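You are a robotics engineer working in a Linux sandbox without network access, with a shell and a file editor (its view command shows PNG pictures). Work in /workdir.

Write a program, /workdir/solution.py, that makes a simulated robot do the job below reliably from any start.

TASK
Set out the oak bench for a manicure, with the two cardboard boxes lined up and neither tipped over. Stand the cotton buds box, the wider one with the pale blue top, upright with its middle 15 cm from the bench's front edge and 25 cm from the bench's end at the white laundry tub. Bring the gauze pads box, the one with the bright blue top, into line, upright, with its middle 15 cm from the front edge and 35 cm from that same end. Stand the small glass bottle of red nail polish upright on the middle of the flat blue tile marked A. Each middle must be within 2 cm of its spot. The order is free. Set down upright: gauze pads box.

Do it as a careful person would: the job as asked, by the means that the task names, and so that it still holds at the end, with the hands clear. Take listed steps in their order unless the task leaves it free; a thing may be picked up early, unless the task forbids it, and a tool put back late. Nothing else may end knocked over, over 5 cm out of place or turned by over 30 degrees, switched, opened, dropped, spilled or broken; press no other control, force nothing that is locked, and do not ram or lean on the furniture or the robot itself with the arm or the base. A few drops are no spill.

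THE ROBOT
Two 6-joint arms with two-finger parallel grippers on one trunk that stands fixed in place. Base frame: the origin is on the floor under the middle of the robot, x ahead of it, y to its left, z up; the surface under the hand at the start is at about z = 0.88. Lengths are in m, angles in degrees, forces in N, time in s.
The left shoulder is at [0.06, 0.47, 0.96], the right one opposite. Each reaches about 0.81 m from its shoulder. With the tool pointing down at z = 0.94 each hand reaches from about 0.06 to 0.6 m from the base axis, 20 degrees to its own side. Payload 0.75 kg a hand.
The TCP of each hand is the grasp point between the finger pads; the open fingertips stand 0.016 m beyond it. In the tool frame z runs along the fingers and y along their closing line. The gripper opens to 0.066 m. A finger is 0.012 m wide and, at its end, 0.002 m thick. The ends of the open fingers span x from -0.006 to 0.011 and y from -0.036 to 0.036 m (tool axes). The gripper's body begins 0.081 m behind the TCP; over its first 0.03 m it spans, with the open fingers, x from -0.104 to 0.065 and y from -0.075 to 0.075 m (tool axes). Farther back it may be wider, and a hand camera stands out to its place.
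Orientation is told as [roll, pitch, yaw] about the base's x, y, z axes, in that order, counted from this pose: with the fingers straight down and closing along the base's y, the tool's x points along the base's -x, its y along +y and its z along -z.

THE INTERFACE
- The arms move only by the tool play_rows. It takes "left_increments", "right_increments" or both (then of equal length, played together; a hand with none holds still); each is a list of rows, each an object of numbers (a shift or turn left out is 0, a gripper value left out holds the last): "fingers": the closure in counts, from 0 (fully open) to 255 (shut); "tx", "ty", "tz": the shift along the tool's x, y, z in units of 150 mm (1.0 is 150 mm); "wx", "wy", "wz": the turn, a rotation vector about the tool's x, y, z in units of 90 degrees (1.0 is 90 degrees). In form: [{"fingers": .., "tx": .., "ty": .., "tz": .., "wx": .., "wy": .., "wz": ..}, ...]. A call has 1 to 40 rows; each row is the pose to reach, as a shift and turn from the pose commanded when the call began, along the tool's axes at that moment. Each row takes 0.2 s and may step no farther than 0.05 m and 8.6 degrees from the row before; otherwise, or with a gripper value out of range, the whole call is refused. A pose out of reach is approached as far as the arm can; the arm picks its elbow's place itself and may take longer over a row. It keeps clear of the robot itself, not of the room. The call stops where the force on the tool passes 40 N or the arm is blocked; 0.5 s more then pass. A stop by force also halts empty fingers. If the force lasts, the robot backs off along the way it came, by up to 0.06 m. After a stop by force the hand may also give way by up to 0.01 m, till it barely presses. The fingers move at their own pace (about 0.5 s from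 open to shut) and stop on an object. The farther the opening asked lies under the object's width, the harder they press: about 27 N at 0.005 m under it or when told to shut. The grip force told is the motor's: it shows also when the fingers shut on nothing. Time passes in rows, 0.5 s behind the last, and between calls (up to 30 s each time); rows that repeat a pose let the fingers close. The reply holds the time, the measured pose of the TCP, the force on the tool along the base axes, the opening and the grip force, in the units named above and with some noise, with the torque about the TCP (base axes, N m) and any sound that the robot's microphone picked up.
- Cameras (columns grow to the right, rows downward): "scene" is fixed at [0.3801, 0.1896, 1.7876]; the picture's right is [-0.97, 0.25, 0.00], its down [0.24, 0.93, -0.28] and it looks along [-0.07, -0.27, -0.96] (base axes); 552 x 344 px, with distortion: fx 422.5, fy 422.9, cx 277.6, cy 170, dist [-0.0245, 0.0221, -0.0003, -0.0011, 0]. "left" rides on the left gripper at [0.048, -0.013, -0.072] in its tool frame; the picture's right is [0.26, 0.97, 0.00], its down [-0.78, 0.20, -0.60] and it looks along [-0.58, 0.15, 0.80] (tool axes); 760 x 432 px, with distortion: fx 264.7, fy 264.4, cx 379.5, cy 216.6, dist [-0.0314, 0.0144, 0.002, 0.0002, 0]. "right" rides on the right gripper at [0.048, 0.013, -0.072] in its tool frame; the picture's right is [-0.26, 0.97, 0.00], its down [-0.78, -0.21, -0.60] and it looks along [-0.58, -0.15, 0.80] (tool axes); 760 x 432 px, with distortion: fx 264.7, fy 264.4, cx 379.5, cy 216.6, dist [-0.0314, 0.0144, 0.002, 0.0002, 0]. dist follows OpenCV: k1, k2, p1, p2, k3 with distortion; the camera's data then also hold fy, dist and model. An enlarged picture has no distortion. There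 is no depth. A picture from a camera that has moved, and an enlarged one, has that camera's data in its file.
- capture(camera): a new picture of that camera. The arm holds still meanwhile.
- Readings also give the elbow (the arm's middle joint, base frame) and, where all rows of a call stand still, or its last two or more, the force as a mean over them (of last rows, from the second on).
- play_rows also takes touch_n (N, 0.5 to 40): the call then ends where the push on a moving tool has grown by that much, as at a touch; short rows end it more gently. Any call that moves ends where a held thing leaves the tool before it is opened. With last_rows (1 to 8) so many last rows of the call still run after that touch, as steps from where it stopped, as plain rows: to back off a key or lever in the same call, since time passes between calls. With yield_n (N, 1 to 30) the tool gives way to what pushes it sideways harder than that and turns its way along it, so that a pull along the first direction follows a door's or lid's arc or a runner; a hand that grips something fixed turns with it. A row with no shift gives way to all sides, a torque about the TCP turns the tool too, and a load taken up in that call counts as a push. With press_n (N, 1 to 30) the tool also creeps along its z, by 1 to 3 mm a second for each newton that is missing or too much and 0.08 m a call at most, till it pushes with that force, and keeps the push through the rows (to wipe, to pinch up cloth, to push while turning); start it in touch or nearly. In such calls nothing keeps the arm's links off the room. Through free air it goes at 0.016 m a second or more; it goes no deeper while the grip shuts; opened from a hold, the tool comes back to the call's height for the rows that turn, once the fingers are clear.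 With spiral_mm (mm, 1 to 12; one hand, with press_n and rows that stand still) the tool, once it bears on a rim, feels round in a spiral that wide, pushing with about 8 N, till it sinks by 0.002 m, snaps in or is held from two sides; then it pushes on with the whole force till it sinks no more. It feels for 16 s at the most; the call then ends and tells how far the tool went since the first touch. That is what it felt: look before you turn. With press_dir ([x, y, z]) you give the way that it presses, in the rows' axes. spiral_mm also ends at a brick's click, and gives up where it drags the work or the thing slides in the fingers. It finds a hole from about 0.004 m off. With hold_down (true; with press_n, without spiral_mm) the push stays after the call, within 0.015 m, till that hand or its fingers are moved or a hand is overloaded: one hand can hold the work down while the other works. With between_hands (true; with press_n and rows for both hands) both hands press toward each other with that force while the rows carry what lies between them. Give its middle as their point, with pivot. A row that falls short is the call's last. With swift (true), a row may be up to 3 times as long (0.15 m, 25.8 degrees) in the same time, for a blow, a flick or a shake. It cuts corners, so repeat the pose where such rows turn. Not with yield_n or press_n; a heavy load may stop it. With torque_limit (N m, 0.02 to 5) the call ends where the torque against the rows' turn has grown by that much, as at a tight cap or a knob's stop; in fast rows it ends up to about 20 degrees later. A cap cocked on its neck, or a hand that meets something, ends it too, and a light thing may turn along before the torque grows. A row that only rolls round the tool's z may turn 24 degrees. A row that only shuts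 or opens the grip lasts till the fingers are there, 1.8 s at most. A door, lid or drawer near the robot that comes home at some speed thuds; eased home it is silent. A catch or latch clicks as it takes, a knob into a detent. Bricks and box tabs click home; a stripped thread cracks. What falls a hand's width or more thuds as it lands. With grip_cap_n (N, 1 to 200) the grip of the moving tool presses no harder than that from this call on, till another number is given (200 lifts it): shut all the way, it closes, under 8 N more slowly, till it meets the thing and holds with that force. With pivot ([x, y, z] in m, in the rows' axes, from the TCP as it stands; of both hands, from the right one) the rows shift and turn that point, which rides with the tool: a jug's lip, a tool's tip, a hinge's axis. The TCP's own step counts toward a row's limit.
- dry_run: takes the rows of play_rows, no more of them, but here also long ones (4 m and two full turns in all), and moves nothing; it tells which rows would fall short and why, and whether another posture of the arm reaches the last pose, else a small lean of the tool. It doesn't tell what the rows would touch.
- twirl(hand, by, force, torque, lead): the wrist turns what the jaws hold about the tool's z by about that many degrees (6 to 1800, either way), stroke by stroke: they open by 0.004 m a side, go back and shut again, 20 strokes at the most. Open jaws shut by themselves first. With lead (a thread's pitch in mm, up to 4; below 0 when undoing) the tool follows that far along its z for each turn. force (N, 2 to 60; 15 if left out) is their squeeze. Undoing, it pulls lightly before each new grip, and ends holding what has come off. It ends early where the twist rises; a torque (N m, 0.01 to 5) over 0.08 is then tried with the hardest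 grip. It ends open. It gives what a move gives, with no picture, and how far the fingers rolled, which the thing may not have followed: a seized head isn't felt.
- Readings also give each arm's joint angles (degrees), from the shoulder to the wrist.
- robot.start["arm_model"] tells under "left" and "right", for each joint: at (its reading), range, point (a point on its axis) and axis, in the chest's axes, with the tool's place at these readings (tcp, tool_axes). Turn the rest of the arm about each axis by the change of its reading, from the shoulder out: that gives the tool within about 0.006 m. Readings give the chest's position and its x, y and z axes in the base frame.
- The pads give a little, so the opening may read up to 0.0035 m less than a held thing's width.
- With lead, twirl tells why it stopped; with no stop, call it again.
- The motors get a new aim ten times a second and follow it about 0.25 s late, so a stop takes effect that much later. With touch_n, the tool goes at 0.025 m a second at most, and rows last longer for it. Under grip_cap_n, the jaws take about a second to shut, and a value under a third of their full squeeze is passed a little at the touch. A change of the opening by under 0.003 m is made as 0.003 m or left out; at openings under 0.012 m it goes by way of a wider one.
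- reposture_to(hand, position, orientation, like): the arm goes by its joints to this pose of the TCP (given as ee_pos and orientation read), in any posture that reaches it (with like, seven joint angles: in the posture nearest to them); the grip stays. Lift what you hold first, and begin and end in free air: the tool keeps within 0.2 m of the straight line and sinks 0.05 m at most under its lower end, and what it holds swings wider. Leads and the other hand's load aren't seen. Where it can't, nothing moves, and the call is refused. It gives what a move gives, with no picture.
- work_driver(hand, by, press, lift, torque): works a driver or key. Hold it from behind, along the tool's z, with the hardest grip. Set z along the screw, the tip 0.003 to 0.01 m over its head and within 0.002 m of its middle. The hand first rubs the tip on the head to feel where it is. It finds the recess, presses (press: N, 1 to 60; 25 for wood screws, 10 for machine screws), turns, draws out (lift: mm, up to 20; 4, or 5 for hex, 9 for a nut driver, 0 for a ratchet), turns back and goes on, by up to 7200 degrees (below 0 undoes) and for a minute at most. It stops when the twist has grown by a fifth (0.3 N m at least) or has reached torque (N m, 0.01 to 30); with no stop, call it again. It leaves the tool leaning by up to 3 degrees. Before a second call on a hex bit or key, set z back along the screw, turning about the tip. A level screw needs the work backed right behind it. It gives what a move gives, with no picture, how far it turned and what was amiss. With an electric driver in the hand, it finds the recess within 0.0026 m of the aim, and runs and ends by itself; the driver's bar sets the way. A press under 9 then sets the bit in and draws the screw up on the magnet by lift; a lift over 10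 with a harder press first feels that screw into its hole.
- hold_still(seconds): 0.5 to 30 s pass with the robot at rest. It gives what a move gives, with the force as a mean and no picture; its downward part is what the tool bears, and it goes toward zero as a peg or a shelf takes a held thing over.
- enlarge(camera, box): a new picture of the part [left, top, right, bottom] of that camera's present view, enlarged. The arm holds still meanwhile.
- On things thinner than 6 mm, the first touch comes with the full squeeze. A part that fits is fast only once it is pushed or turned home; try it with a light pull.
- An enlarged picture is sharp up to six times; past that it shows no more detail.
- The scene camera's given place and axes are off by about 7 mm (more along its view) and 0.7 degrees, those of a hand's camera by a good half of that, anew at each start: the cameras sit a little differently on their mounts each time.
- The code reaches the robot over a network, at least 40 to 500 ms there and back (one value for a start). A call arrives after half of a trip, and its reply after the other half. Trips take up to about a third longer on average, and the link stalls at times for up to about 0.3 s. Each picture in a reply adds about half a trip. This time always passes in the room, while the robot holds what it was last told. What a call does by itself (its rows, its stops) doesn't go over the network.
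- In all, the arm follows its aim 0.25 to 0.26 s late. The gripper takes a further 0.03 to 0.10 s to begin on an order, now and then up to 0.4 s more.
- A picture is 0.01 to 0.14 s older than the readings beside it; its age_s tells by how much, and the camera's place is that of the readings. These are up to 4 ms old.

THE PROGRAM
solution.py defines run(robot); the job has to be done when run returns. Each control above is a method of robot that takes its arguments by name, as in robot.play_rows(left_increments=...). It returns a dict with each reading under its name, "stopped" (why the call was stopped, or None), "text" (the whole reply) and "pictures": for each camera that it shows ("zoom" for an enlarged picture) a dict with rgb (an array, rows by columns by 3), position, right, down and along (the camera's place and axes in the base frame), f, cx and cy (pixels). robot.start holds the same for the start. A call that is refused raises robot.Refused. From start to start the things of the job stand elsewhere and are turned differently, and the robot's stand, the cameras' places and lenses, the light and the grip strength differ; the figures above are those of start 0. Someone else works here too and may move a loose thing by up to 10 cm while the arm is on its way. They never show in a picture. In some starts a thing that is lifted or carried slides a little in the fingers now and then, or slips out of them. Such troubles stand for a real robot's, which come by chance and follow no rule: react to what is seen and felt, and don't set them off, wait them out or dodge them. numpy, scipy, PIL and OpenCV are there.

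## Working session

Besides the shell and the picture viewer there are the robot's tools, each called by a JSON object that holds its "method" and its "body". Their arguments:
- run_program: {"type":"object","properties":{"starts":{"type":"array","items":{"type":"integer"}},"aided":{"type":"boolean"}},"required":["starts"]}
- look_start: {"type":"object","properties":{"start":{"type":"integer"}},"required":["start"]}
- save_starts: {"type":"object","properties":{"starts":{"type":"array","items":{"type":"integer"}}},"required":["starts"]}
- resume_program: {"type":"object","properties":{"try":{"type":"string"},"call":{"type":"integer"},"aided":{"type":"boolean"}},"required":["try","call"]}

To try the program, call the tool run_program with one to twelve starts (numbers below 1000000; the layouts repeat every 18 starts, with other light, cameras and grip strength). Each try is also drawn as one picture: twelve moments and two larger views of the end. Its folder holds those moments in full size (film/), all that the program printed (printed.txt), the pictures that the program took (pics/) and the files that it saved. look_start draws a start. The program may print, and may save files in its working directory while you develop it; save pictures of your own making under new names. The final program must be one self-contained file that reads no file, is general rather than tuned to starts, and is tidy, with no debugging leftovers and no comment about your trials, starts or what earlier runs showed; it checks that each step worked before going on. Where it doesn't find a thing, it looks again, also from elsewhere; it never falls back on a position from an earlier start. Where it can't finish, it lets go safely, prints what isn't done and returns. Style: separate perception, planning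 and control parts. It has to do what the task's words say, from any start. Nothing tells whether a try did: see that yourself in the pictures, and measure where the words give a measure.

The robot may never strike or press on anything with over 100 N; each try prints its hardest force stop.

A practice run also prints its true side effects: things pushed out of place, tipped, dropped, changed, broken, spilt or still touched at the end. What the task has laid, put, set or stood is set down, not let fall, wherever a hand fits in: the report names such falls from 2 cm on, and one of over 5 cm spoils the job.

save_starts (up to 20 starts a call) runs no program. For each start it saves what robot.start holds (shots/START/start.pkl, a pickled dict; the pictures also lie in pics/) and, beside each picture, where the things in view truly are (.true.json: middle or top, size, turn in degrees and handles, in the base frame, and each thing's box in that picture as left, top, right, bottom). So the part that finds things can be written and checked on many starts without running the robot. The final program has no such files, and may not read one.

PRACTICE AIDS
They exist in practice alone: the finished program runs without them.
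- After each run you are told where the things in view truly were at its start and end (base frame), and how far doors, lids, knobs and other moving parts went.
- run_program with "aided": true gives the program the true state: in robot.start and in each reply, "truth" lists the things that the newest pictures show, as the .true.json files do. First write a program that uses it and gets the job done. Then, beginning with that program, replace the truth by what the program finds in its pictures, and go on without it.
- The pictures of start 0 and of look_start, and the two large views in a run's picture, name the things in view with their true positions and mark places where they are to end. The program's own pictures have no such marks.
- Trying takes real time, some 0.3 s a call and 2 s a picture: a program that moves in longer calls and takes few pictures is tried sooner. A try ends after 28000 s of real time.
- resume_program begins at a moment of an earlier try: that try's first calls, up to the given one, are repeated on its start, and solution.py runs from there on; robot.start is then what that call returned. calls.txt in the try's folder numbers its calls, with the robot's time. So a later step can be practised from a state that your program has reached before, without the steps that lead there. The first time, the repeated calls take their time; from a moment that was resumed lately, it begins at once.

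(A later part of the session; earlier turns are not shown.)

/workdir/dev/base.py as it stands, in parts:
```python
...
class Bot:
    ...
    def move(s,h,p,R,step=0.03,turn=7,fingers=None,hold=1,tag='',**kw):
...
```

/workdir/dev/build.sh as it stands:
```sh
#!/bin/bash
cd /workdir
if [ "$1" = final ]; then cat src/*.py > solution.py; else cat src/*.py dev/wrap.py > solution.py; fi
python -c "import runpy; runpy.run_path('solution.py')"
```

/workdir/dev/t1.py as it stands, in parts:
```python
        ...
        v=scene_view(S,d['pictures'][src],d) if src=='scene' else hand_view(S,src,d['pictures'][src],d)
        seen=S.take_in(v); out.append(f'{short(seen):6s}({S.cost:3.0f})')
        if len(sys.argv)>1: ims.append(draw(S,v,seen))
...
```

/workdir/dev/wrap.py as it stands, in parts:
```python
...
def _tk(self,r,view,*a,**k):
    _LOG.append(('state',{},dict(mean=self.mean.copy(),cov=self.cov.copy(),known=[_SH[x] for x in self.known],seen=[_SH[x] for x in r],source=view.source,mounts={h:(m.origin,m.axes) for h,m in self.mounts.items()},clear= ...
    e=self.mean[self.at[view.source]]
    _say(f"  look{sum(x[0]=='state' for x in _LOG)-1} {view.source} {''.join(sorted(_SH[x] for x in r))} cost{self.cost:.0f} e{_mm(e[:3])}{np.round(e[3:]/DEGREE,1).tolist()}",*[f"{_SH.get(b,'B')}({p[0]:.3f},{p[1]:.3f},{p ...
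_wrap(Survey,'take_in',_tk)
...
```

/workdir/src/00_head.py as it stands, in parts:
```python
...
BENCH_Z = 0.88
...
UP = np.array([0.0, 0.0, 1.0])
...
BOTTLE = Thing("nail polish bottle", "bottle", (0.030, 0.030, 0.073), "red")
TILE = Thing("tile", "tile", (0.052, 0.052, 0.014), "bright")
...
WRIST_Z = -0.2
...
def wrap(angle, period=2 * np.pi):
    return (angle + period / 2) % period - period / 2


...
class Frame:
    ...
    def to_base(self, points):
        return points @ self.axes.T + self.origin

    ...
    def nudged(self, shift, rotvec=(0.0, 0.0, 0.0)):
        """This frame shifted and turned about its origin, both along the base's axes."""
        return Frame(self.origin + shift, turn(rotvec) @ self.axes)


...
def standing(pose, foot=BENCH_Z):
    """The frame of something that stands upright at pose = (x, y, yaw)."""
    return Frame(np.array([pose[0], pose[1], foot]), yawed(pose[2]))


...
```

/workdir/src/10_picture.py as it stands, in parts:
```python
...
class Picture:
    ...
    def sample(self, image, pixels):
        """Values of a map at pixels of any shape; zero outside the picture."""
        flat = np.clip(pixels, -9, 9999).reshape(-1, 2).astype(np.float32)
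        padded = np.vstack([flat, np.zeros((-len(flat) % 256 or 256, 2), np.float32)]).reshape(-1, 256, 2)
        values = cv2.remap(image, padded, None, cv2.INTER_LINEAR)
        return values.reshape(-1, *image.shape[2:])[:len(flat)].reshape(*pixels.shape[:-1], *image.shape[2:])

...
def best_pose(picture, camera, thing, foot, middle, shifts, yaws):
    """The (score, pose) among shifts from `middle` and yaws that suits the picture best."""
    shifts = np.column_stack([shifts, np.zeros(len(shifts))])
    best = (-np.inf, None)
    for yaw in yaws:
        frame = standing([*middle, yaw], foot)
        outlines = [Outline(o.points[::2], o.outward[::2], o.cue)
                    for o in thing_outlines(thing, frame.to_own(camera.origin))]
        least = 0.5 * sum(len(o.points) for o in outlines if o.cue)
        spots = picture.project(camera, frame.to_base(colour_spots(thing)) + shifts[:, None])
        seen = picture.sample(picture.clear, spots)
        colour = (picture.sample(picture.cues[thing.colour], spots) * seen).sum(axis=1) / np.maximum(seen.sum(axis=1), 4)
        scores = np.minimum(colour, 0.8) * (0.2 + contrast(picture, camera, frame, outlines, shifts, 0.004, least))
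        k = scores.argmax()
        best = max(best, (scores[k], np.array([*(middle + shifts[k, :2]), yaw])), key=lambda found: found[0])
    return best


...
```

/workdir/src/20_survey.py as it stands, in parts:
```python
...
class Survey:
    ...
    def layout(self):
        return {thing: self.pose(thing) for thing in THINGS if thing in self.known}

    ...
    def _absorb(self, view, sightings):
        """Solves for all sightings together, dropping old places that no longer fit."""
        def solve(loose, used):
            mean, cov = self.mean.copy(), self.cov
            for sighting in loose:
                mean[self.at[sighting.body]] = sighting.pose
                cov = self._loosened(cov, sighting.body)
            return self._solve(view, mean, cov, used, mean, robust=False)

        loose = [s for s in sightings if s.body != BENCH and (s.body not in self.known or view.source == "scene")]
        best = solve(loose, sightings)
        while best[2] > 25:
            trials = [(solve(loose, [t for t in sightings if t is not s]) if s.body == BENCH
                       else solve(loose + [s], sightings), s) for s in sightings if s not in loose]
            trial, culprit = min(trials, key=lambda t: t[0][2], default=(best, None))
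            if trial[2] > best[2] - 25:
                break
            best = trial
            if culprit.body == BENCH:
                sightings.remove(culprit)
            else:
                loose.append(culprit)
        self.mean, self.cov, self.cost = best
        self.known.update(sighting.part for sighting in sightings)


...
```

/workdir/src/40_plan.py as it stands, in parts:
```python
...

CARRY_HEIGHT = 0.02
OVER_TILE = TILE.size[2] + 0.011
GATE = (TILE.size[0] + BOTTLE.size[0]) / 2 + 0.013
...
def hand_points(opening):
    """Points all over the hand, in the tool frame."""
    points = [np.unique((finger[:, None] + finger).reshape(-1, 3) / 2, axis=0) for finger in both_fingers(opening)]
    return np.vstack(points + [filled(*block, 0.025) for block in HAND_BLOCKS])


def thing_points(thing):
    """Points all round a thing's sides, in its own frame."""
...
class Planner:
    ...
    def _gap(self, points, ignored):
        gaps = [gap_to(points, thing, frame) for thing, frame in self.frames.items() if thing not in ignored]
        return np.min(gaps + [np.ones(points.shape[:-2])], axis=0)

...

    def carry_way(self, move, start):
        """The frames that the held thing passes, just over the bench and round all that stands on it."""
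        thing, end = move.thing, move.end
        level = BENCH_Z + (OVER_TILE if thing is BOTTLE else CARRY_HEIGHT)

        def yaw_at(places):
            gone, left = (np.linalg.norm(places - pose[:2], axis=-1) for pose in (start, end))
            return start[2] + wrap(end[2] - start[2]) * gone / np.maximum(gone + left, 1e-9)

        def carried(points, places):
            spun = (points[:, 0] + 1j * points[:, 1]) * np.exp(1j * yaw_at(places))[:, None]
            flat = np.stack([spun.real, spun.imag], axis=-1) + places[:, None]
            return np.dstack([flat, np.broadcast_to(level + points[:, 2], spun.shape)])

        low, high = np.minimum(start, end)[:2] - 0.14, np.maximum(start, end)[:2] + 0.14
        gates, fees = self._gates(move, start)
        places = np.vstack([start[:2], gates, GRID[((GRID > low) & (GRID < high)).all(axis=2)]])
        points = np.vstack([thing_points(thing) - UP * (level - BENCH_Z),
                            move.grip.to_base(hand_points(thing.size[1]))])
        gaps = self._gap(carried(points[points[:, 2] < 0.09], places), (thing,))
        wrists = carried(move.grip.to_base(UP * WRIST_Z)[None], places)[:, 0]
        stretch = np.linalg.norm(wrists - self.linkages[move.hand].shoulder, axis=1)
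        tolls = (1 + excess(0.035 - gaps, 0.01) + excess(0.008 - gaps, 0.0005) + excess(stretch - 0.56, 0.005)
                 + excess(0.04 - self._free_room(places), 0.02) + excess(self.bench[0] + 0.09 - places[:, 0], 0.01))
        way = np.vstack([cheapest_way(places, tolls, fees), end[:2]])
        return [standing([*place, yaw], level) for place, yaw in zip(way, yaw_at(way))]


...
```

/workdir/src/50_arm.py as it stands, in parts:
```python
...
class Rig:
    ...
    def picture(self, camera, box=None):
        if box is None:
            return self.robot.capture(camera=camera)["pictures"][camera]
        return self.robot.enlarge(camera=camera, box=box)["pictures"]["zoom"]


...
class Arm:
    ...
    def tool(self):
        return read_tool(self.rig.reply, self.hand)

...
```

```bash
cd /workdir && python - <<'E'
p='src/40_plan.py'; s=open(p).read()
s=s.replace("CARRY_HEIGHT = 0.02\n","CARRY_HEIGHT = 0.017\n")
s=s.replace('''    def carry_way(self, move, start):
        """The frames that the held thing passes, just over the bench and round all that stands on it."""
        thing, end = move.thing, move.end
        level = BENCH_Z + (OVER_TILE if thing is BOTTLE else CARRY_HEIGHT)
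''','''    def _carry_level(self, thing, place):
        """The height of a held thing's foot: so low that, if it slides down, it stays between the fingers."""
        distance = np.linalg.norm(place - self.layout[TILE][:2]) if thing is BOTTLE and TILE in self.layout else np.inf
        return BENCH_Z + np.interp(distance, [GATE + 0.002, GATE + 0.025], [OVER_TILE, CARRY_HEIGHT])

    def carry_way(self, move, start):
        """The frames that the held thing passes, just over the bench and round all that stands on it."""
        thing, end = move.thing, move.end
''')
s=s.replace("np.broadcast_to(level + points[:, 2], spun.shape)","np.broadcast_to(BENCH_Z + points[:, 2], spun.shape)")
s=s.replace('''        points = np.vstack([thing_points(thing) - UP * (level - BENCH_Z),
                            move.grip.to_base(hand_points(thing.size[1]))])
        gaps = self._gap(carried(points[points[:, 2] < 0.09], places), (thing,))
        wrists = carried(move.grip.to_base(UP * WRIST_Z)[None], places)[:, 0]
''','''        tool = move.grip.nudged(UP * CARRY_HEIGHT)
        points = np.vstack([thing_points(thing), tool.to_base(hand_points(thing.size[1]))])
        gaps = self._gap(carried(points[points[:, 2] < 0.11], places), (thing,))
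        wrists = carried(tool.to_base(UP * WRIST_Z)[None], places)[:, 0]
''')
s=s.replace("return [standing([*place, yaw], level) for place, yaw in zip(way, yaw_at(way))]","return [standing([*place, yaw], self._carry_level(thing, place)) for place, yaw in zip(way, yaw_at(way))]")
open(p,'w').write(s)
p='src/20_survey.py'; s=open(p).read()
s=s.replace("self.mean, self.cov, self.cost = best","self.mean, self.cov, _ = best")
open(p,'w').write(s)
p='dev/wrap.py'; s=open(p).read()
s=s.replace(" cost{self.cost:.0f}","")
open(p,'w').write(s)
E
sed -i 's/({S.cost:3.0f})//' dev/t1.py; dev/build.sh; cd dev; python t3.py | cut -c1-150; awk 'length>120{print FILENAME":"FNR": "length}' ../src/*.py
```

```text
0 bR l40 o0 c1.5 g11 s0.3 | cR l35 o0 c1.7 g43 s0.7 | gL l42 o0 c2.6 g13 s0.9 0.8s
1 bR l30 o0 c0.5 g11 s0.1 | cR l35 o0 c2.4 g12 s1.1 | gL l42 o0 c2.6 g13 s0.8 0.7s
2 bR l25 o0 c0.4 g11 s0.5 | cR l28 o0 c1.2 g18 s0.5 | gR l28 o0 c1.4 g13 s0.6 0.8s
3 bR l30 o0 c0.4 g11 s0.0 | cR l21 o0 c1.1 g34 s0.4 | gL l49 o0 c4.6 g13 s2.2 0.7s
4 bR l50 o0 c2.9 g11 s1.0 | cR l35 o0 c2.1 g46 s0.8 | gL l42 o0 c2.6 g13 s0.9 0.7s
5 bR l35 o0 c0.6 g11 s0.6 | cR l28 o0 c1.4 g59 s0.5 | gL l42 o0 c2.6 g13 s0.9 0.7s
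6 bR l20 o0 c0.3 g11 s0.0 | cR l28 o-33 c7.6 g3 s1.1 | gL l42 o0 c2.5 g13 s0.8 1.1s
7 bR l35 o0 c0.7 g11 s0.1 | cR l42 o0 c2.9 g31 s1.1 | gL l28 o0 c1.6 g13 s0.7 0.7s
8 bL l50 o0 c1.9 g11 s0.5 | cL l14 o0 c3.8 g45 s0.2 via(0.31,0.00) | cR l14 o0 c0.5 g193 s0.1 | gL l21 o0 c1.0 g13 s0.4 2.1s
9 bR l35 o0 c0.6 g11 s0.1 | cR l21 o0 c1.0 g32 s0.4 | gL l49 o0 c4.7 g13 s2.2 0.7s
10 bR l40 o0 c1.3 g11 s0.7 | cR l35 o0 c2.5 g43 s1.2 | gL l42 o0 c2.6 g13 s0.9 0.7s
11 bR l30 o0 c6.8 g98 s0.1 via(0.50,-0.08) | bL l55 o0 c3.6 g11 s1.2 | cL l21 o0 c4.3 g30 s0.2 via(0.36,0.00) | cR l21 o0 c0.7 g151 s0.3 | gL l42 o0 c
12 bR l40 o0 c1.3 g11 s0.3 | cR l42 o0 c2.9 g27 s1.0 | gL l28 o0 c1.5 g13 s0.7 0.8s
13 bR l40 o0 c1.5 g11 s0.4 | cR l35 o0 c1.9 g53 s0.7 | gL l42 o0 c2.6 g13 s0.9 0.7s
14 bR l40 o0 c1.1 g11 s0.1 | cR l35 o0 c1.7 g17 s0.7 | gL l42 o0 c2.5 g13 s0.8 0.7s
15 bR l35 o0 c0.7 g11 s0.0 | cR l35 o0 c2.4 g40 s1.1 | gL l42 o0 c2.6 g13 s0.9 0.7s
16 bL l50 o0 c1.7 g11 s0.5 | cL l35 o11 c4.8 g17 s2.0 | gL l21 o0 c1.0 g13 s0.4 0.7s
17 bR l20 o0 c0.2 g11 s0.2 | cR l28 o0 c1.4 g35 s0.5 | gL l49 o0 c4.6 g13 s2.2 0.8s
../src/10_picture.py:280: 121
```

```bash
cd /workdir && python - <<'E'
p='src/10_picture.py'; s=open(p).read()
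s=s.replace('''        colour = (picture.sample(picture.cues[thing.colour], spots) * seen).sum(axis=1) / np.maximum(seen.sum(axis=1), 4)
''','''        coloured = picture.sample(picture.cues[thing.colour], spots) * seen
        colour = coloured.sum(axis=1) / np.maximum(seen.sum(axis=1), 4)
''')
open(p,'w').write(s)
E
dev/build.sh
```

```text
(no output)
```

{"method": "run_program", "body": {"starts": [77,78,79,80,81,82,83,84,85,86,87,88]}}

```text
start 77: the program ran to its end; ended at 143 s after 87 calls; force stops 0; side effects: none; picture: runs/016_start77/film.png
truly, at the start (base frame, m): cotton buds box middle [0.393, 0.027, 0.92], turned -90.0 degrees; oak bench top [0.55, 0.45, 0.88], turned -90.0 degrees; gauze pads box middle [0.378, 0.188, 0.922], turned -90.0 degrees; nail polish bottle middle [0.528, -0.15, 0.915], turned -90.0 degrees; bath letter tile middle [0.522, -0.057, 0.887], turned 158.0 degrees; lid middle [0.528, -0.15, 0.937], turned -90.0 degrees; baby bib middle [0.572, 0.123, 0.881], its own corners [[0.48, 0.028, 0.881], [0.647, 0.017, 0.881], [0.66, 0.213, 0.881], [0.493, 0.224, 0.881]], 100% lying open; washing sponge middle [0.565, 0.28, 0.897]; ultraviolet sanitiser start button middle [0.704, 0.148, 1.073], slid to -0.0 (shut 0.0, open 0.002); kettle switch middle [0.683, -0.327, 0.918], turned to 0.0 degrees (shut 0.0, open 14.0); tablet tin lid middle [0.575, 0.38, 0.919], turned to -0.0 degrees (shut 0.0, open 125.0); ultraviolet sanitiser door middle [0.699, 0.208, 0.97], turned to 0.0 degrees (shut 0.0, open 110.0); label printer print button middle [0.732, -0.093, 0.936], slid to -0.0 (shut 0.0, open 0.002)
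truly, at the end (base frame, m): cotton buds box middle [0.362, -0.211, 0.92], turned -90.0 degrees; gauze pads box middle [0.361, -0.107, 0.922], turned -90.0 degrees; nail polish bottle middle [0.523, -0.056, 0.929], turned -82.0 degrees; bath letter tile middle [0.523, -0.057, 0.887], turned 158.0 degrees; washing sponge middle [0.565, 0.28, 0.897]
truly, parts that move: ultraviolet sanitiser start button slides from 0 (shut) to 2 (open) mm: -0 at the start, -0 to -0 on the way, -0 at the end; kettle switch turns from 0 (shut) to 14 (open) degrees: 0 at the start, 0 to 0 on the way, 0 at the end; tablet tin lid turns from 0 (shut) to 125 (open) degrees: -0 at the start, -0 to -0 on the way, -0 at the end; ultraviolet sanitiser door turns from 0 (shut) to 110 (open) degrees: 0 at the start, 0 to 0 on the way, 0 at the end; label printer print button slides from 0 (shut) to 2 (open) mm: -0 at the start, -0 to -0 on the way, -0 at the end; label printer power button slides from 0 (shut) to 2 (open) mm: -0 at the start, -0 to -0 on the way, -0 at the end; kettle lid turns from 0 (shut) to 82 (open) degrees: -0 at the start, -0 to -0 on the way, -0 at the end; label tape cover turns from 0 (shut) to 105 (open) degrees: -0 at the start, -0 to -0 on the way, -0 at the end

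start 78: the program ran to its end; ended at 212 s after 115 calls; force stops 0; side effects: none; picture: runs/016_start78/film.png
truly, at the start (base frame, m): cotton buds box middle [0.409, 0.066, 0.92], turned -90.0 degrees; gauze pads box middle [0.355, 0.098, 0.922], turned -90.0 degrees; nail polish bottle middle [0.51, -0.17, 0.915], turned -90.0 degrees; bath letter tile middle [0.46, -0.073, 0.887], turned 135.0 degrees; lid middle [0.577, 0.67, 1.008], turned -30.0 degrees; lid middle [0.565, 0.75, 1.008], turned -50.0 degrees; bottle teat middle [0.52, 0.58, 0.898], turned -90.0 degrees; baby bottle middle [0.577, 0.67, 0.938], turned -30.0 degrees; baby bottle middle [0.565, 0.75, 0.938], turned -50.0 degrees; baby dummy middle [0.595, 0.59, 0.898], turned -60.0 degrees; baby bottle middle [0.577, 0.84, 0.938], turned -70.0 degrees; lid middle [0.51, -0.17, 0.937], turned -90.0 degrees; baby muslin middle [0.361, 0.949, 0.881], its own corners [[0.195, 1.096, 0.88], [0.214, 0.794, 0.883], [0.517, 0.807, 0.881], [0.499, 1.109, 0.882]], 100% lying open; baby bottle middle [0.565, 0.92, 0.938], turned -90.0 degrees; tablet tin lid middle [0.575, 0.38, 0.919], turned to -0.0 degrees (shut 0.0, open 125.0); tablet tin middle [0.575, 0.38, 0.897], turned -94.0 degrees
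truly, at the end (base frame, m): cotton buds box middle [0.363, -0.209, 0.92], turned -90.0 degrees; gauze pads box middle [0.36, -0.102, 0.922], turned -92.0 degrees; nail polish bottle middle [0.459, -0.072, 0.929], turned -80.0 degrees; bath letter tile middle [0.46, -0.073, 0.887], turned 135.0 degrees; washing sponge middle [0.565, 0.28, 0.897]; lid middle [0.459, -0.072, 0.951], turned -80.0 degrees
truly, parts that move: tablet tin lid turns from 0 (shut) to 125 (open) degrees: -0 at the start, -0 to -0 on the way, -0 at the end; kettle switch turns from 0 (shut) to 14 (open) degrees: 0 at the start, 0 to 0 on the way, 0 at the end; label printer print button slides from 0 (shut) to 2 (open) mm: -0 at the start, -0 to -0 on the way, -0 at the end; label printer power button slides from 0 (shut) to 2 (open) mm: -0 at the start, -0 to -0 on the way, -0 at the end; kettle lid turns from 0 (shut) to 82 (open) degrees: -0 at the start, -0 to -0 on the way, -0 at the end; label tape cover turns from 0 (shut) to 105 (open) degrees: -0 at the start, -0 to -0 on the way, -0 at the end; ultraviolet sanitiser start button slides from 0 (shut) to 2 (open) mm: -0 at the start, -0 to -0 on the way, -0 at the end; ultraviolet sanitiser door turns from 0 (shut) to 110 (open) degrees: 0 at the start, 0 to 0 on the way, 0 at the end
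Setback: the cotton buds box no longer shows where the fingers took it.
Setback: the cotton buds box no longer shows where the fingers took it.

start 79: the program ran to its end; ended at 224 s after 134 calls; force stops 0; side effects: none; picture: runs/016_start79/film.png
truly, at the start (base frame, m): cotton buds box middle [0.394, 0.091, 0.92], turned -90.0 degrees; gauze pads box middle [0.384, 0.231, 0.922], turned -90.0 degrees; nail polish bottle middle [0.494, -0.1, 0.915], turned -90.0 degrees; bath letter tile middle [0.493, -0.016, 0.887], turned -43.0 degrees; lid middle [0.494, -0.1, 0.937], turned -90.0 degrees; baby bib middle [0.572, 0.173, 0.881], its own corners [[0.48, 0.078, 0.881], [0.647, 0.067, 0.881], [0.661, 0.263, 0.881], [0.493, 0.274, 0.881]], 100% lying open; washing sponge middle [0.565, 0.33, 0.897]; ultraviolet sanitiser start button middle [0.704, 0.198, 1.073], slid to -0.0 (shut 0.0, open 0.002); ultraviolet sanitiser door middle [0.699, 0.258, 0.97], turned to 0.0 degrees (shut 0.0, open 110.0); tablet tin lid middle [0.575, 0.43, 0.919], turned to -0.0 degrees (shut 0.0, open 125.0); tablet tin middle [0.575, 0.43, 0.897], turned -94.0 degrees; label printer power button middle [0.732, 0.023, 0.936], slid to -0.0 (shut 0.0, open 0.002); label printer print button middle [0.732, -0.043, 0.936], slid to -0.0 (shut 0.0, open 0.002)
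truly, at the end (base frame, m): cotton buds box middle [0.361, -0.162, 0.92], turned -88.0 degrees; gauze pads box middle [0.359, -0.058, 0.922], turned -90.0 degrees; nail polish bottle middle [0.494, -0.016, 0.929], turned -84.0 degrees; bath letter tile middle [0.494, -0.015, 0.887], turned -43.0 degrees; washing sponge middle [0.565, 0.33, 0.897]
truly, parts that move: ultraviolet sanitiser start button slides from 0 (shut) to 2 (open) mm: -0 at the start, -0 to -0 on the way, -0 at the end; ultraviolet sanitiser door turns from 0 (shut) to 110 (open) degrees: 0 at the start, 0 to 0 on the way, 0 at the end; tablet tin lid turns from 0 (shut) to 125 (open) degrees: -0 at the start, -0 to -0 on the way, -0 at the end; label printer power button slides from 0 (shut) to 2 (open) mm: -0 at the start, -0 to -0 on the way, -0 at the end; label printer print button slides from 0 (shut) to 2 (open) mm: -0 at the start, -0 to -0 on the way, -0 at the end; kettle switch turns from 0 (shut) to 14 (open) degrees: 0 at the start, 0 to 0 on the way, 0 at the end; kettle lid turns from 0 (shut) to 82 (open) degrees: -0 at the start, -0 to -0 on the way, -0 at the end; label tape cover turns from 0 (shut) to 105 (open) degrees: -0 at the start, -0 to -0 on the way, -0 at the end
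Setback: the cotton buds box does not show in front of the hand.
Setback: the cotton buds box no longer shows where the fingers took it.
Setback: the cotton buds box no longer shows where the fingers took it.
Setback: the cotton buds box no longer shows where the fingers took it.
Setback: the cotton buds box no longer shows where the fingers took it.

start 80: the program ran to its end; ended at 180 s after 105 calls; force stops 0; side effects: none; picture: runs/016_start80/film.png
truly, at the start (base frame, m): cotton buds box middle [0.394, 0.146, 0.92], turned -90.0 degrees; gauze pads box middle [0.351, 0.287, 0.922], turned -90.0 degrees; nail polish bottle middle [0.51, -0.05, 0.915], turned -90.0 degrees; bath letter tile middle [0.584, 0.069, 0.887], turned -74.0 degrees; baby bib middle [0.572, 0.223, 0.881], its own corners [[0.48, 0.128, 0.881], [0.647, 0.117, 0.881], [0.661, 0.313, 0.881], [0.493, 0.324, 0.881]], 100% lying open; lid middle [0.51, -0.05, 0.937], turned -90.0 degrees; washing sponge middle [0.565, 0.38, 0.897]; ultraviolet sanitiser start button middle [0.704, 0.248, 1.073], slid to -0.0 (shut 0.0, open 0.002); ultraviolet sanitiser door middle [0.699, 0.308, 0.97], turned to 0.0 degrees (shut 0.0, open 110.0); tablet tin lid middle [0.575, 0.48, 0.919], turned to -0.0 degrees (shut 0.0, open 125.0); tablet tin middle [0.575, 0.48, 0.897], turned -94.0 degrees; label printer power button middle [0.732, 0.073, 0.936], slid to -0.0 (shut 0.0, open 0.002); label printer print button middle [0.732, 0.007, 0.936], slid to -0.0 (shut 0.0, open 0.002)
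truly, at the end (base frame, m): cotton buds box middle [0.364, -0.115, 0.92], turned -90.0 degrees; gauze pads box middle [0.36, -0.006, 0.922], turned -90.0 degrees; nail polish bottle middle [0.583, 0.07, 0.929], turned -78.0 degrees; bath letter tile middle [0.584, 0.069, 0.887], turned -74.0 degrees; tablet tin lid middle [0.575, 0.48, 0.919], turned to -0.0 degrees (shut 0.0, open 125.0); tablet tin middle [0.575, 0.48, 0.897], turned -94.0 degrees; washing sponge middle [0.565, 0.38, 0.897]
truly, parts that move: ultraviolet sanitiser start button slides from 0 (shut) to 2 (open) mm: -0 at the start, -0 to -0 on the way, -0 at the end; ultraviolet sanitiser door turns from 0 (shut) to 110 (open) degrees: 0 at the start, 0 to 0 on the way, 0 at the end; tablet tin lid turns from 0 (shut) to 125 (open) degrees: -0 at the start, -0 to -0 on the way, -0 at the end; label printer power button slides from 0 (shut) to 2 (open) mm: -0 at the start, -0 to -0 on the way, -0 at the end; label printer print button slides from 0 (shut) to 2 (open) mm: -0 at the start, -0 to -0 on the way, -0 at the end; label tape cover turns from 0 (shut) to 105 (open) degrees: -0 at the start, -0 to -0 on the way, -0 at the end; kettle switch turns from 0 (shut) to 14 (open) degrees: 0 at the start, 0 to 0 on the way, 0 at the end; kettle lid turns from 0 (shut) to 82 (open) degrees: -0 at the start, -0 to -0 on the way, -0 at the end

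start 81: the program ran to its end; ended at 124 s after 85 calls; force stops 0; side effects: none; picture: runs/016_start81/film.png
truly, at the start (base frame, m): cotton buds box middle [0.392, -0.018, 0.92], turned -90.0 degrees; gauze pads box middle [0.354, 0.107, 0.922], turned -90.0 degrees; nail polish bottle middle [0.51, -0.2, 0.915], turned -90.0 degrees; bath letter tile middle [0.586, -0.14, 0.887], turned -145.0 degrees; lid middle [0.51, -0.2, 0.937], turned -90.0 degrees; baby bib middle [0.572, 0.073, 0.881], its own corners [[0.48, -0.022, 0.881], [0.647, -0.033, 0.881], [0.66, 0.163, 0.881], [0.493, 0.174, 0.881]], 100% lying open; washing sponge middle [0.565, 0.23, 0.897]; tablet tin lid middle [0.575, 0.33, 0.919], turned to -0.0 degrees (shut 0.0, open 125.0); kettle switch middle [0.683, -0.378, 0.918], turned to 0.0 degrees (shut 0.0, open 14.0); tablet tin middle [0.575, 0.33, 0.897], turned -94.0 degrees; ultraviolet sanitiser door middle [0.699, 0.158, 0.97], turned to 0.0 degrees (shut 0.0, open 110.0)
truly, at the end (base frame, m): cotton buds box middle [0.365, -0.266, 0.92], turned -88.0 degrees; gauze pads box middle [0.36, -0.158, 0.922], turned -91.0 degrees; nail polish bottle middle [0.586, -0.139, 0.929], turned -89.0 degrees; bath letter tile middle [0.587, -0.14, 0.887], turned -145.0 degrees; washing sponge middle [0.565, 0.23, 0.897]
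truly, parts that move: tablet tin lid turns from 0 (shut) to 125 (open) degrees: -0 at the start, -0 to -0 on the way, -0 at the end; kettle switch turns from 0 (shut) to 14 (open) degrees: 0 at the start, 0 to 0 on the way, 0 at the end; ultraviolet sanitiser door turns from 0 (shut) to 110 (open) degrees: 0 at the start, 0 to 0 on the way, 0 at the end; label printer print button slides from 0 (shut) to 2 (open) mm: -0 at the start, -0 to -0 on the way, -0 at the end; label printer power button slides from 0 (shut) to 2 (open) mm: -0 at the start, -0 to -0 on the way, -0 at the end; kettle lid turns from 0 (shut) to 82 (open) degrees: -0 at the start, -0 to -0 on the way, -0 at the end; label tape cover turns from 0 (shut) to 105 (open) degrees: -0 at the start, -0 to -0 on the way, -0 at the end

start 82: the program ran to its end; ended at 159 s after 87 calls; force stops 0; side effects: none; picture: runs/016_start82/film.png
truly, at the start (base frame, m): cotton buds box middle [0.429, 0.04, 0.92], turned -90.0 degrees; oak bench top [0.55, 0.45, 0.88], turned -90.0 degrees; gauze pads box middle [0.377, 0.174, 0.922], turned -90.0 degrees; nail polish bottle middle [0.51, -0.17, 0.915], turned -90.0 degrees; bath letter tile middle [0.554, -0.044, 0.887], turned 53.0 degrees; lid middle [0.51, -0.17, 0.937], turned -90.0 degrees; baby bib middle [0.572, 0.123, 0.881], its own corners [[0.48, 0.028, 0.881], [0.647, 0.017, 0.881], [0.661, 0.213, 0.881], [0.493, 0.224, 0.881]], 100% lying open; washing sponge middle [0.565, 0.28, 0.897]
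truly, at the end (base frame, m): cotton buds box middle [0.359, -0.215, 0.92], turned -90.0 degrees; oak bench top [0.55, 0.45, 0.88], turned -90.0 degrees; gauze pads box middle [0.364, -0.109, 0.922], turned -91.0 degrees; nail polish bottle middle [0.555, -0.044, 0.929], turned -67.0 degrees; bath letter tile middle [0.553, -0.045, 0.887], turned 53.0 degrees; bottle teat middle [0.52, 0.58, 0.898], turned -90.0 degrees; teething ring middle [0.565, 0.495, 0.887], turned -90.0 degrees; tablet tin lid middle [0.575, 0.38, 0.919], turned to -0.0 degrees (shut 0.0, open 125.0); tablet tin middle [0.575, 0.38, 0.897], turned -94.0 degrees; washing sponge middle [0.565, 0.28, 0.897]
truly, parts that move: tablet tin lid turns from 0 (shut) to 125 (open) degrees: -0 at the start, -0 to -0 on the way, -0 at the end; kettle switch turns from 0 (shut) to 14 (open) degrees: 0 at the start, 0 to 0 on the way, 0 at the end; label printer print button slides from 0 (shut) to 2 (open) mm: -0 at the start, -0 to -0 on the way, -0 at the end; label printer power button slides from 0 (shut) to 2 (open) mm: -0 at the start, -0 to -0 on the way, -0 at the end; label tape cover turns from 0 (shut) to 105 (open) degrees: -0 at the start, -0 to -0 on the way, -0 at the end; kettle lid turns from 0 (shut) to 82 (open) degrees: -0 at the start, -0 to -0 on the way, -0 at the end; ultraviolet sanitiser door turns from 0 (shut) to 110 (open) degrees: 0 at the start, 0 to 0 on the way, 0 at the end; formula maker start button slides from 0 (shut) to 2 (open) mm: -0 at the start, -0 to -0 on the way, -0 at the end

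start 83: the program ran to its end; ended at 243 s after 133 calls; force stops 0; side effects: none; picture: runs/016_start83/film.png
truly, at the start (base frame, m): cotton buds box middle [0.448, 0.115, 0.92], turned -90.0 degrees; oak bench top [0.6, 0.5, 0.88], turned -90.0 degrees; gauze pads box middle [0.439, 0.238, 0.922], turned -90.0 degrees; nail polish bottle middle [0.55, -0.1, 0.915], turned -90.0 degrees; bath letter tile middle [0.625, 0.024, 0.887], turned -52.0 degrees; lid middle [0.55, -0.1, 0.937], turned -90.0 degrees; baby bib middle [0.622, 0.173, 0.881], its own corners [[0.53, 0.078, 0.881], [0.697, 0.067, 0.881], [0.71, 0.263, 0.881], [0.543, 0.274, 0.881]], 100% lying open; washing sponge middle [0.615, 0.33, 0.897]; tablet tin lid middle [0.625, 0.43, 0.919], turned to -0.0 degrees (shut 0.0, open 125.0); tablet tin middle [0.625, 0.43, 0.897], turned -94.0 degrees; ultraviolet sanitiser start button middle [0.754, 0.198, 1.073], slid to -0.0 (shut 0.0, open 0.002)
truly, at the end (base frame, m): cotton buds box middle [0.41, -0.161, 0.92], turned -90.0 degrees; oak bench top [0.6, 0.5, 0.88], turned -90.0 degrees; gauze pads box middle [0.411, -0.055, 0.922], turned -91.0 degrees; nail polish bottle middle [0.627, 0.026, 0.929], turned -87.0 degrees; bath letter tile middle [0.625, 0.024, 0.887], turned -52.0 degrees; tablet tin lid middle [0.625, 0.43, 0.919], turned to -0.0 degrees (shut 0.0, open 125.0); teething ring middle [0.615, 0.545, 0.887], turned -90.0 degrees; tablet tin middle [0.625, 0.43, 0.897], turned -94.0 degrees; washing sponge middle [0.615, 0.33, 0.897]
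truly, parts that move: tablet tin lid turns from 0 (shut) to 125 (open) degrees: -0 at the start, -0 to -0 on the way, -0 at the end; ultraviolet sanitiser start button slides from 0 (shut) to 2 (open) mm: -0 at the start, -0 to -0 on the way, -0 at the end; kettle switch turns from 0 (shut) to 14 (open) degrees: 0 at the start, 0 to 0 on the way, 0 at the end; label printer print button slides from 0 (shut) to 2 (open) mm: -0 at the start, -0 to -0 on the way, -0 at the end; label printer power button slides from 0 (shut) to 2 (open) mm: -0 at the start, -0 to -0 on the way, -0 at the end; kettle lid turns from 0 (shut) to 82 (open) degrees: -0 at the start, -0 to -0 on the way, -0 at the end; label tape cover turns from 0 (shut) to 105 (open) degrees: -0 at the start, -0 to -0 on the way, -0 at the end; ultraviolet sanitiser door turns from 0 (shut) to 110 (open) degrees: 0 at the start, 0 to 0 on the way, 0 at the end

start 84: the program ran to its end; ended at 153 s after 84 calls; force stops 0; side effects: none; picture: runs/016_start84/film.png
truly, at the start (base frame, m): cotton buds box middle [0.403, 0.081, 0.92], turned -90.0 degrees; oak bench top [0.55, 0.5, 0.88], turned -90.0 degrees; gauze pads box middle [0.389, 0.2, 0.922], turned -90.0 degrees; nail polish bottle middle [0.51, -0.122, 0.915], turned -90.0 degrees; bath letter tile middle [0.493, 0.012, 0.887], turned 137.0 degrees; lid middle [0.51, -0.122, 0.937], turned -90.0 degrees; baby bib middle [0.572, 0.173, 0.881], its own corners [[0.48, 0.078, 0.881], [0.647, 0.067, 0.881], [0.661, 0.263, 0.881], [0.493, 0.274, 0.881]], 100% lying open; kettle switch middle [0.683, -0.278, 0.918], turned to 0.0 degrees (shut 0.0, open 14.0); label printer print button middle [0.732, -0.043,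 0.936], slid to -0.0 (shut 0.0, open 0.002); washing sponge middle [0.565, 0.33, 0.897]; label printer power button middle [0.732, 0.023, 0.936], slid to -0.0 (shut 0.0, open 0.002)
truly, at the end (base frame, m): cotton buds box middle [0.362, -0.166, 0.92], turned -90.0 degrees; oak bench top [0.55, 0.5, 0.88], turned -90.0 degrees; gauze pads box middle [0.364, -0.061, 0.922], turned -88.0 degrees; nail polish bottle middle [0.492, 0.011, 0.929], turned -79.0 degrees; bath letter tile middle [0.494, 0.013, 0.887], turned 137.0 degrees; bottle teat middle [0.52, 0.63, 0.898], turned -90.0 degrees; tablet tin lid middle [0.575, 0.43, 0.919], turned to -0.0 degrees (shut 0.0, open 125.0); teething ring middle [0.565, 0.545, 0.887], turned -90.0 degrees; tablet tin middle [0.575, 0.43, 0.897], turned -94.0 degrees; washing sponge middle [0.565, 0.33, 0.897]; baby dummy middle [0.595, 0.64, 0.898], turned -60.0 degrees; baby bottle middle [0.577, 0.72, 0.938], turned -30.0 degrees
truly, parts that move: kettle switch turns from 0 (shut) to 14 (open) degrees: 0 at the start, 0 to 0 on the way, 0 at the end; label printer print button slides from 0 (shut) to 2 (open) mm: -0 at the start, -0 to -0 on the way, -0 at the end; label printer power button slides from 0 (shut) to 2 (open) mm: -0 at the start, -0 to -0 on the way, -0 at the end; tablet tin lid turns from 0 (shut) to 125 (open) degrees: -0 at the start, -0 to -0 on the way, -0 at the end; label tape cover turns from 0 (shut) to 105 (open) degrees: -0 at the start, -0 to -0 on the way, -0 at the end; kettle lid turns from 0 (shut) to 82 (open) degrees: -0 at the start, -0 to -0 on the way, -0 at the end; ultraviolet sanitiser start button slides from 0 (shut) to 2 (open) mm: -0 at the start, -0 to -0 on the way,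 -0 at the end; ultraviolet sanitiser door turns from 0 (shut) to 110 (open) degrees: 0 at the start, 0 to 0 on the way, 0 at the end
Setback: the cotton buds box no longer shows where the fingers took it.

start 85: the program ran to its end; ended at 270 s after 174 calls; force stops 0; side effects: bath letter tile was pushed out of place; picture: runs/016_start85/film.png
truly, at the start (base frame, m): cotton buds box middle [0.417, 0.029, 0.92], turned -90.0 degrees; oak bench top [0.55, 0.45, 0.88], turned -90.0 degrees; gauze pads box middle [0.357, 0.171, 0.922], turned -90.0 degrees; nail polish bottle middle [0.51, -0.169, 0.915], turned -90.0 degrees; bath letter tile middle [0.558, -0.037, 0.887], turned 26.0 degrees; lid middle [0.51, -0.169, 0.937], turned -90.0 degrees; baby bib middle [0.572, 0.123, 0.881], its own corners [[0.48, 0.028, 0.881], [0.647, 0.017, 0.881], [0.66, 0.213, 0.881], [0.493, 0.224, 0.881]], 100% lying open; washing sponge middle [0.565, 0.28, 0.897]; ultraviolet sanitiser start button middle [0.704, 0.148, 1.073], slid to -0.0 (shut 0.0, open 0.002); tablet tin lid middle [0.575, 0.38, 0.919], turned to -0.0 degrees (shut 0.0, open 125.0); ultraviolet sanitiser door middle [0.699, 0.208, 0.97], turned to 0.0 degrees (shut 0.0, open 110.0); tablet tin middle [0.575, 0.38, 0.897], turned -94.0 degrees; kettle switch middle [0.683, -0.327, 0.918], turned to 0.0 degrees (shut 0.0, open 14.0); label printer print button middle [0.732, -0.093, 0.936], slid to -0.0 (shut 0.0, open 0.002); label printer power button middle [0.732, -0.027, 0.936], slid to -0.0 (shut 0.0, open 0.002)
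truly, at the end (base frame, m): cotton buds box middle [0.358, -0.215, 0.92], turned -91.0 degrees; oak bench top [0.55, 0.45, 0.88], turned -90.0 degrees; gauze pads box middle [0.362, -0.111, 0.922], turned -90.0 degrees; nail polish bottle middle [0.535, 0.011, 0.929], turned -74.0 degrees; bath letter tile middle [0.535, 0.012, 0.887], turned 7.0 degrees; bottle teat middle [0.52, 0.58, 0.898], turned -90.0 degrees; lid middle [0.577, 0.67, 1.008], turned -30.0 degrees; teething ring middle [0.565, 0.495, 0.887], turned -90.0 degrees; tablet tin lid middle [0.575, 0.38, 0.919], turned to -0.0 degrees (shut 0.0, open 125.0); tablet tin middle [0.575, 0.38, 0.897], turned -94.0 degrees; baby bottle middle [0.577, 0.67, 0.938], turned -30.0 degrees; baby dummy middle [0.595, 0.59, 0.898], turned -60.0 degrees; washing sponge middle [0.565, 0.28, 0.897]
truly, parts that move: ultraviolet sanitiser start button slides from 0 (shut) to 2 (open) mm: -0 at the start, -0 to -0 on the way, -0 at the end; tablet tin lid turns from 0 (shut) to 125 (open) degrees: -0 at the start, -0 to -0 on the way, -0 at the end; ultraviolet sanitiser door turns from 0 (shut) to 110 (open) degrees: 0 at the start, 0 to 0 on the way, 0 at the end; kettle switch turns from 0 (shut) to 14 (open) degrees: 0 at the start, 0 to 0 on the way, 0 at the end; label printer print button slides from 0 (shut) to 2 (open) mm: -0 at the start, -0 to -0 on the way, -0 at the end; label printer power button slides from 0 (shut) to 2 (open) mm: -0 at the start, -0 to -0 on the way, -0 at the end; label tape cover turns from 0 (shut) to 105 (open) degrees: -0 at the start, -0 to -0 on the way, -0 at the end; kettle lid turns from 0 (shut) to 82 (open) degrees: -0 at the start, -0 to -0 on the way, -0 at the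 end
Setback: the right arm stopped short (stopped in row 7 (right hand): the held thing left the tool; the commanded pose is now the measured one).
Setback: the nail polish bottle no longer shows where the fingers took it.
Setback: the cotton buds box no longer shows where the fingers took it.
Setback: the gauze pads box no longer shows where the fingers took it.
Setback: the gauze pads box no longer shows where the fingers took it.

start 86: the program ran to its end; ended at 121 s after 82 calls; force stops 0; side effects: none; picture: runs/016_start86/film.png
truly, at the start (base frame, m): cotton buds box middle [0.408, 0.029, 0.92], turned -90.0 degrees; oak bench top [0.55, 0.45, 0.88], turned -90.0 degrees; gauze pads box middle [0.351, 0.098, 0.922], turned -90.0 degrees; nail polish bottle middle [0.526, -0.15, 0.915], turned -90.0 degrees; bath letter tile middle [0.557, -0.053, 0.887], turned -148.0 degrees; lid middle [0.577, 0.67, 1.008], turned -30.0 degrees; lid middle [0.565, 0.75, 1.008], turned -50.0 degrees; bottle teat middle [0.52, 0.58, 0.898], turned -90.0 degrees; lid middle [0.526, -0.15, 0.937], turned -90.0 degrees; baby bottle middle [0.577, 0.67, 0.938], turned -30.0 degrees; baby bottle middle [0.565, 0.75, 0.938], turned -50.0 degrees; baby dummy middle [0.595, 0.59, 0.898], turned -60.0 degrees; baby bottle middle [0.577, 0.84, 0.938], turned -70.0 degrees; teething ring middle [0.565, 0.495, 0.887], turned -90.0 degrees; baby muslin middle [0.361, 0.949, 0.881], its own corners [[0.195, 1.096, 0.88], [0.214, 0.794, 0.883], [0.517, 0.807, 0.881], [0.499, 1.109, 0.882]], 100% lying open; baby bottle middle [0.565, 0.92, 0.938], turned -90.0 degrees
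truly, at the end (base frame, m): cotton buds box middle [0.364, -0.212, 0.92], turned -91.0 degrees; oak bench top [0.55, 0.45, 0.88], turned -90.0 degrees; gauze pads box middle [0.361, -0.109, 0.922], turned -90.0 degrees; nail polish bottle middle [0.56, -0.054, 0.929], turned -84.0 degrees; bath letter tile middle [0.557, -0.053, 0.887], turned -148.0 degrees; bottle teat middle [0.52, 0.58, 0.898], turned -90.0 degrees; teething ring middle [0.565, 0.495, 0.887], turned -90.0 degrees; tablet tin lid middle [0.575, 0.38, 0.919], turned to -0.0 degrees (shut 0.0, open 125.0); tablet tin middle [0.575, 0.38, 0.897], turned -94.0 degrees; baby dummy middle [0.595, 0.59, 0.898], turned -60.0 degrees; washing sponge middle [0.565, 0.28, 0.897]
truly, parts that move: tablet tin lid turns from 0 (shut) to 125 (open) degrees: -0 at the start, -0 to -0 on the way, -0 at the end; kettle switch turns from 0 (shut) to 14 (open) degrees: 0 at the start, 0 to 0 on the way, 0 at the end; label printer print button slides from 0 (shut) to 2 (open) mm: -0 at the start, -0 to -0 on the way, -0 at the end; label printer power button slides from 0 (shut) to 2 (open) mm: -0 at the start, -0 to -0 on the way, -0 at the end; label tape cover turns from 0 (shut) to 105 (open) degrees: -0 at the start, -0 to -0 on the way, -0 at the end; kettle lid turns from 0 (shut) to 82 (open) degrees: -0 at the start, -0 to -0 on the way, -0 at the end; ultraviolet sanitiser start button slides from 0 (shut) to 2 (open) mm: -0 at the start, -0 to -0 on the way, -0 at the end; ultraviolet sanitiser door turns from 0 (shut) to 110 (open) degrees: 0 at the start, 0 to 0 on the way, 0 at the end

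start 87: the program ran to its end; ended at 133 s after 85 calls; force stops 0; side effects: none; picture: runs/016_start87/film.png
truly, at the start (base frame, m): cotton buds box middle [0.421, 0.046, 0.92], turned -90.0 degrees; gauze pads box middle [0.374, 0.182, 0.922], turned -90.0 degrees; nail polish bottle middle [0.51, -0.131, 0.915], turned -90.0 degrees; bath letter tile middle [0.528, -0.055, 0.887], turned 101.0 degrees; lid middle [0.51, -0.131, 0.937], turned -90.0 degrees; baby bib middle [0.572, 0.123, 0.881], its own corners [[0.48, 0.028, 0.881], [0.647, 0.017, 0.881], [0.66, 0.213, 0.881], [0.493, 0.224, 0.881]], 100% lying open; washing sponge middle [0.565, 0.28, 0.897]; tablet tin lid middle [0.575, 0.38, 0.919], turned to -0.0 degrees (shut 0.0, open 125.0); tablet tin middle [0.575, 0.38, 0.897], turned -94.0 degrees; ultraviolet sanitiser door middle [0.699, 0.208, 0.97], turned to 0.0 degrees (shut 0.0, open 110.0); kettle switch middle [0.683, -0.327, 0.918], turned to 0.0 degrees (shut 0.0, open 14.0); label printer print button middle [0.732, -0.093, 0.936], slid to -0.0 (shut 0.0, open 0.002); label printer power button middle [0.732, -0.027, 0.936], slid to -0.0 (shut 0.0, open 0.002)
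truly, at the end (base frame, m): cotton buds box middle [0.36, -0.213, 0.92], turned -90.0 degrees; gauze pads box middle [0.362, -0.105, 0.922], turned -90.0 degrees; nail polish bottle middle [0.525, -0.055, 0.929], turned -86.0 degrees; bath letter tile middle [0.528, -0.055, 0.887], turned 101.0 degrees; washing sponge middle [0.565, 0.28, 0.897]
truly, parts that move: tablet tin lid turns from 0 (shut) to 125 (open) degrees: -0 at the start, -0 to -0 on the way, -0 at the end; ultraviolet sanitiser door turns from 0 (shut) to 110 (open) degrees: 0 at the start, 0 to 0 on the way, 0 at the end; kettle switch turns from 0 (shut) to 14 (open) degrees: 0 at the start, 0 to 0 on the way, 0 at the end; label printer print button slides from 0 (shut) to 2 (open) mm: -0 at the start, -0 to -0 on the way, -0 at the end; label printer power button slides from 0 (shut) to 2 (open) mm: -0 at the start, -0 to -0 on the way, -0 at the end; label tape cover turns from 0 (shut) to 105 (open) degrees: -0 at the start, -0 to -0 on the way, -0 at the end; kettle lid turns from 0 (shut) to 82 (open) degrees: -0 at the start, -0 to -0 on the way, -0 at the end; formula maker start button slides from 0 (shut) to 2 (open) mm: -0 at the start, -0 to -0 on the way, -0 at the end

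start 88: the program ran to its end; ended at 148 s after 88 calls; force stops 0; side effects: none; picture: runs/016_start88/film.png
truly, at the start (base frame, m): cotton buds box middle [0.454, 0.177, 0.92], turned -90.0 degrees; gauze pads box middle [0.433, 0.316, 0.922], turned -90.0 degrees; nail polish bottle middle [0.548, 0.0, 0.915], turned -90.0 degrees; bath letter tile middle [0.639, 0.123, 0.887], turned 157.0 degrees; lid middle [0.548, 0.0, 0.937], turned -90.0 degrees; baby bib middle [0.622, 0.273, 0.881], its own corners [[0.53, 0.178, 0.881], [0.697, 0.167, 0.881], [0.711, 0.363, 0.881], [0.543, 0.374, 0.881]], 100% lying open
truly, at the end (base frame, m): cotton buds box middle [0.412, -0.073, 0.92], turned -91.0 degrees; gauze pads box middle [0.413, 0.038, 0.922], turned -91.0 degrees; nail polish bottle middle [0.638, 0.124, 0.929], turned -77.0 degrees; bath letter tile middle [0.639, 0.123, 0.887], turned 157.0 degrees
truly, parts that move: tablet tin lid turns from 0 (shut) to 125 (open) degrees: -0 at the start, -0 to -0 on the way, -0 at the end; label printer print button slides from 0 (shut) to 2 (open) mm: -0 at the start, -0 to -0 on the way, -0 at the end; label printer power button slides from 0 (shut) to 2 (open) mm: -0 at the start, -0 to -0 on the way, -0 at the end; kettle switch turns from 0 (shut) to 14 (open) degrees: 0 at the start, 0 to 0 on the way, 0 at the end; label tape cover turns from 0 (shut) to 105 (open) degrees: -0 at the start, -0 to -0 on the way, -0 at the end; ultraviolet sanitiser start button slides from 0 (shut) to 2 (open) mm: -0 at the start, -0 to -0 on the way, -0 at the end; kettle lid turns from 0 (shut) to 82 (open) degrees: -0 at the start, -0 to -0 on the way, -0 at the end; ultraviolet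 sanitiser door turns from 0 (shut) to 110 (open) degrees: 0 at the start, 0 to 0 on the way, 0 at the end
```

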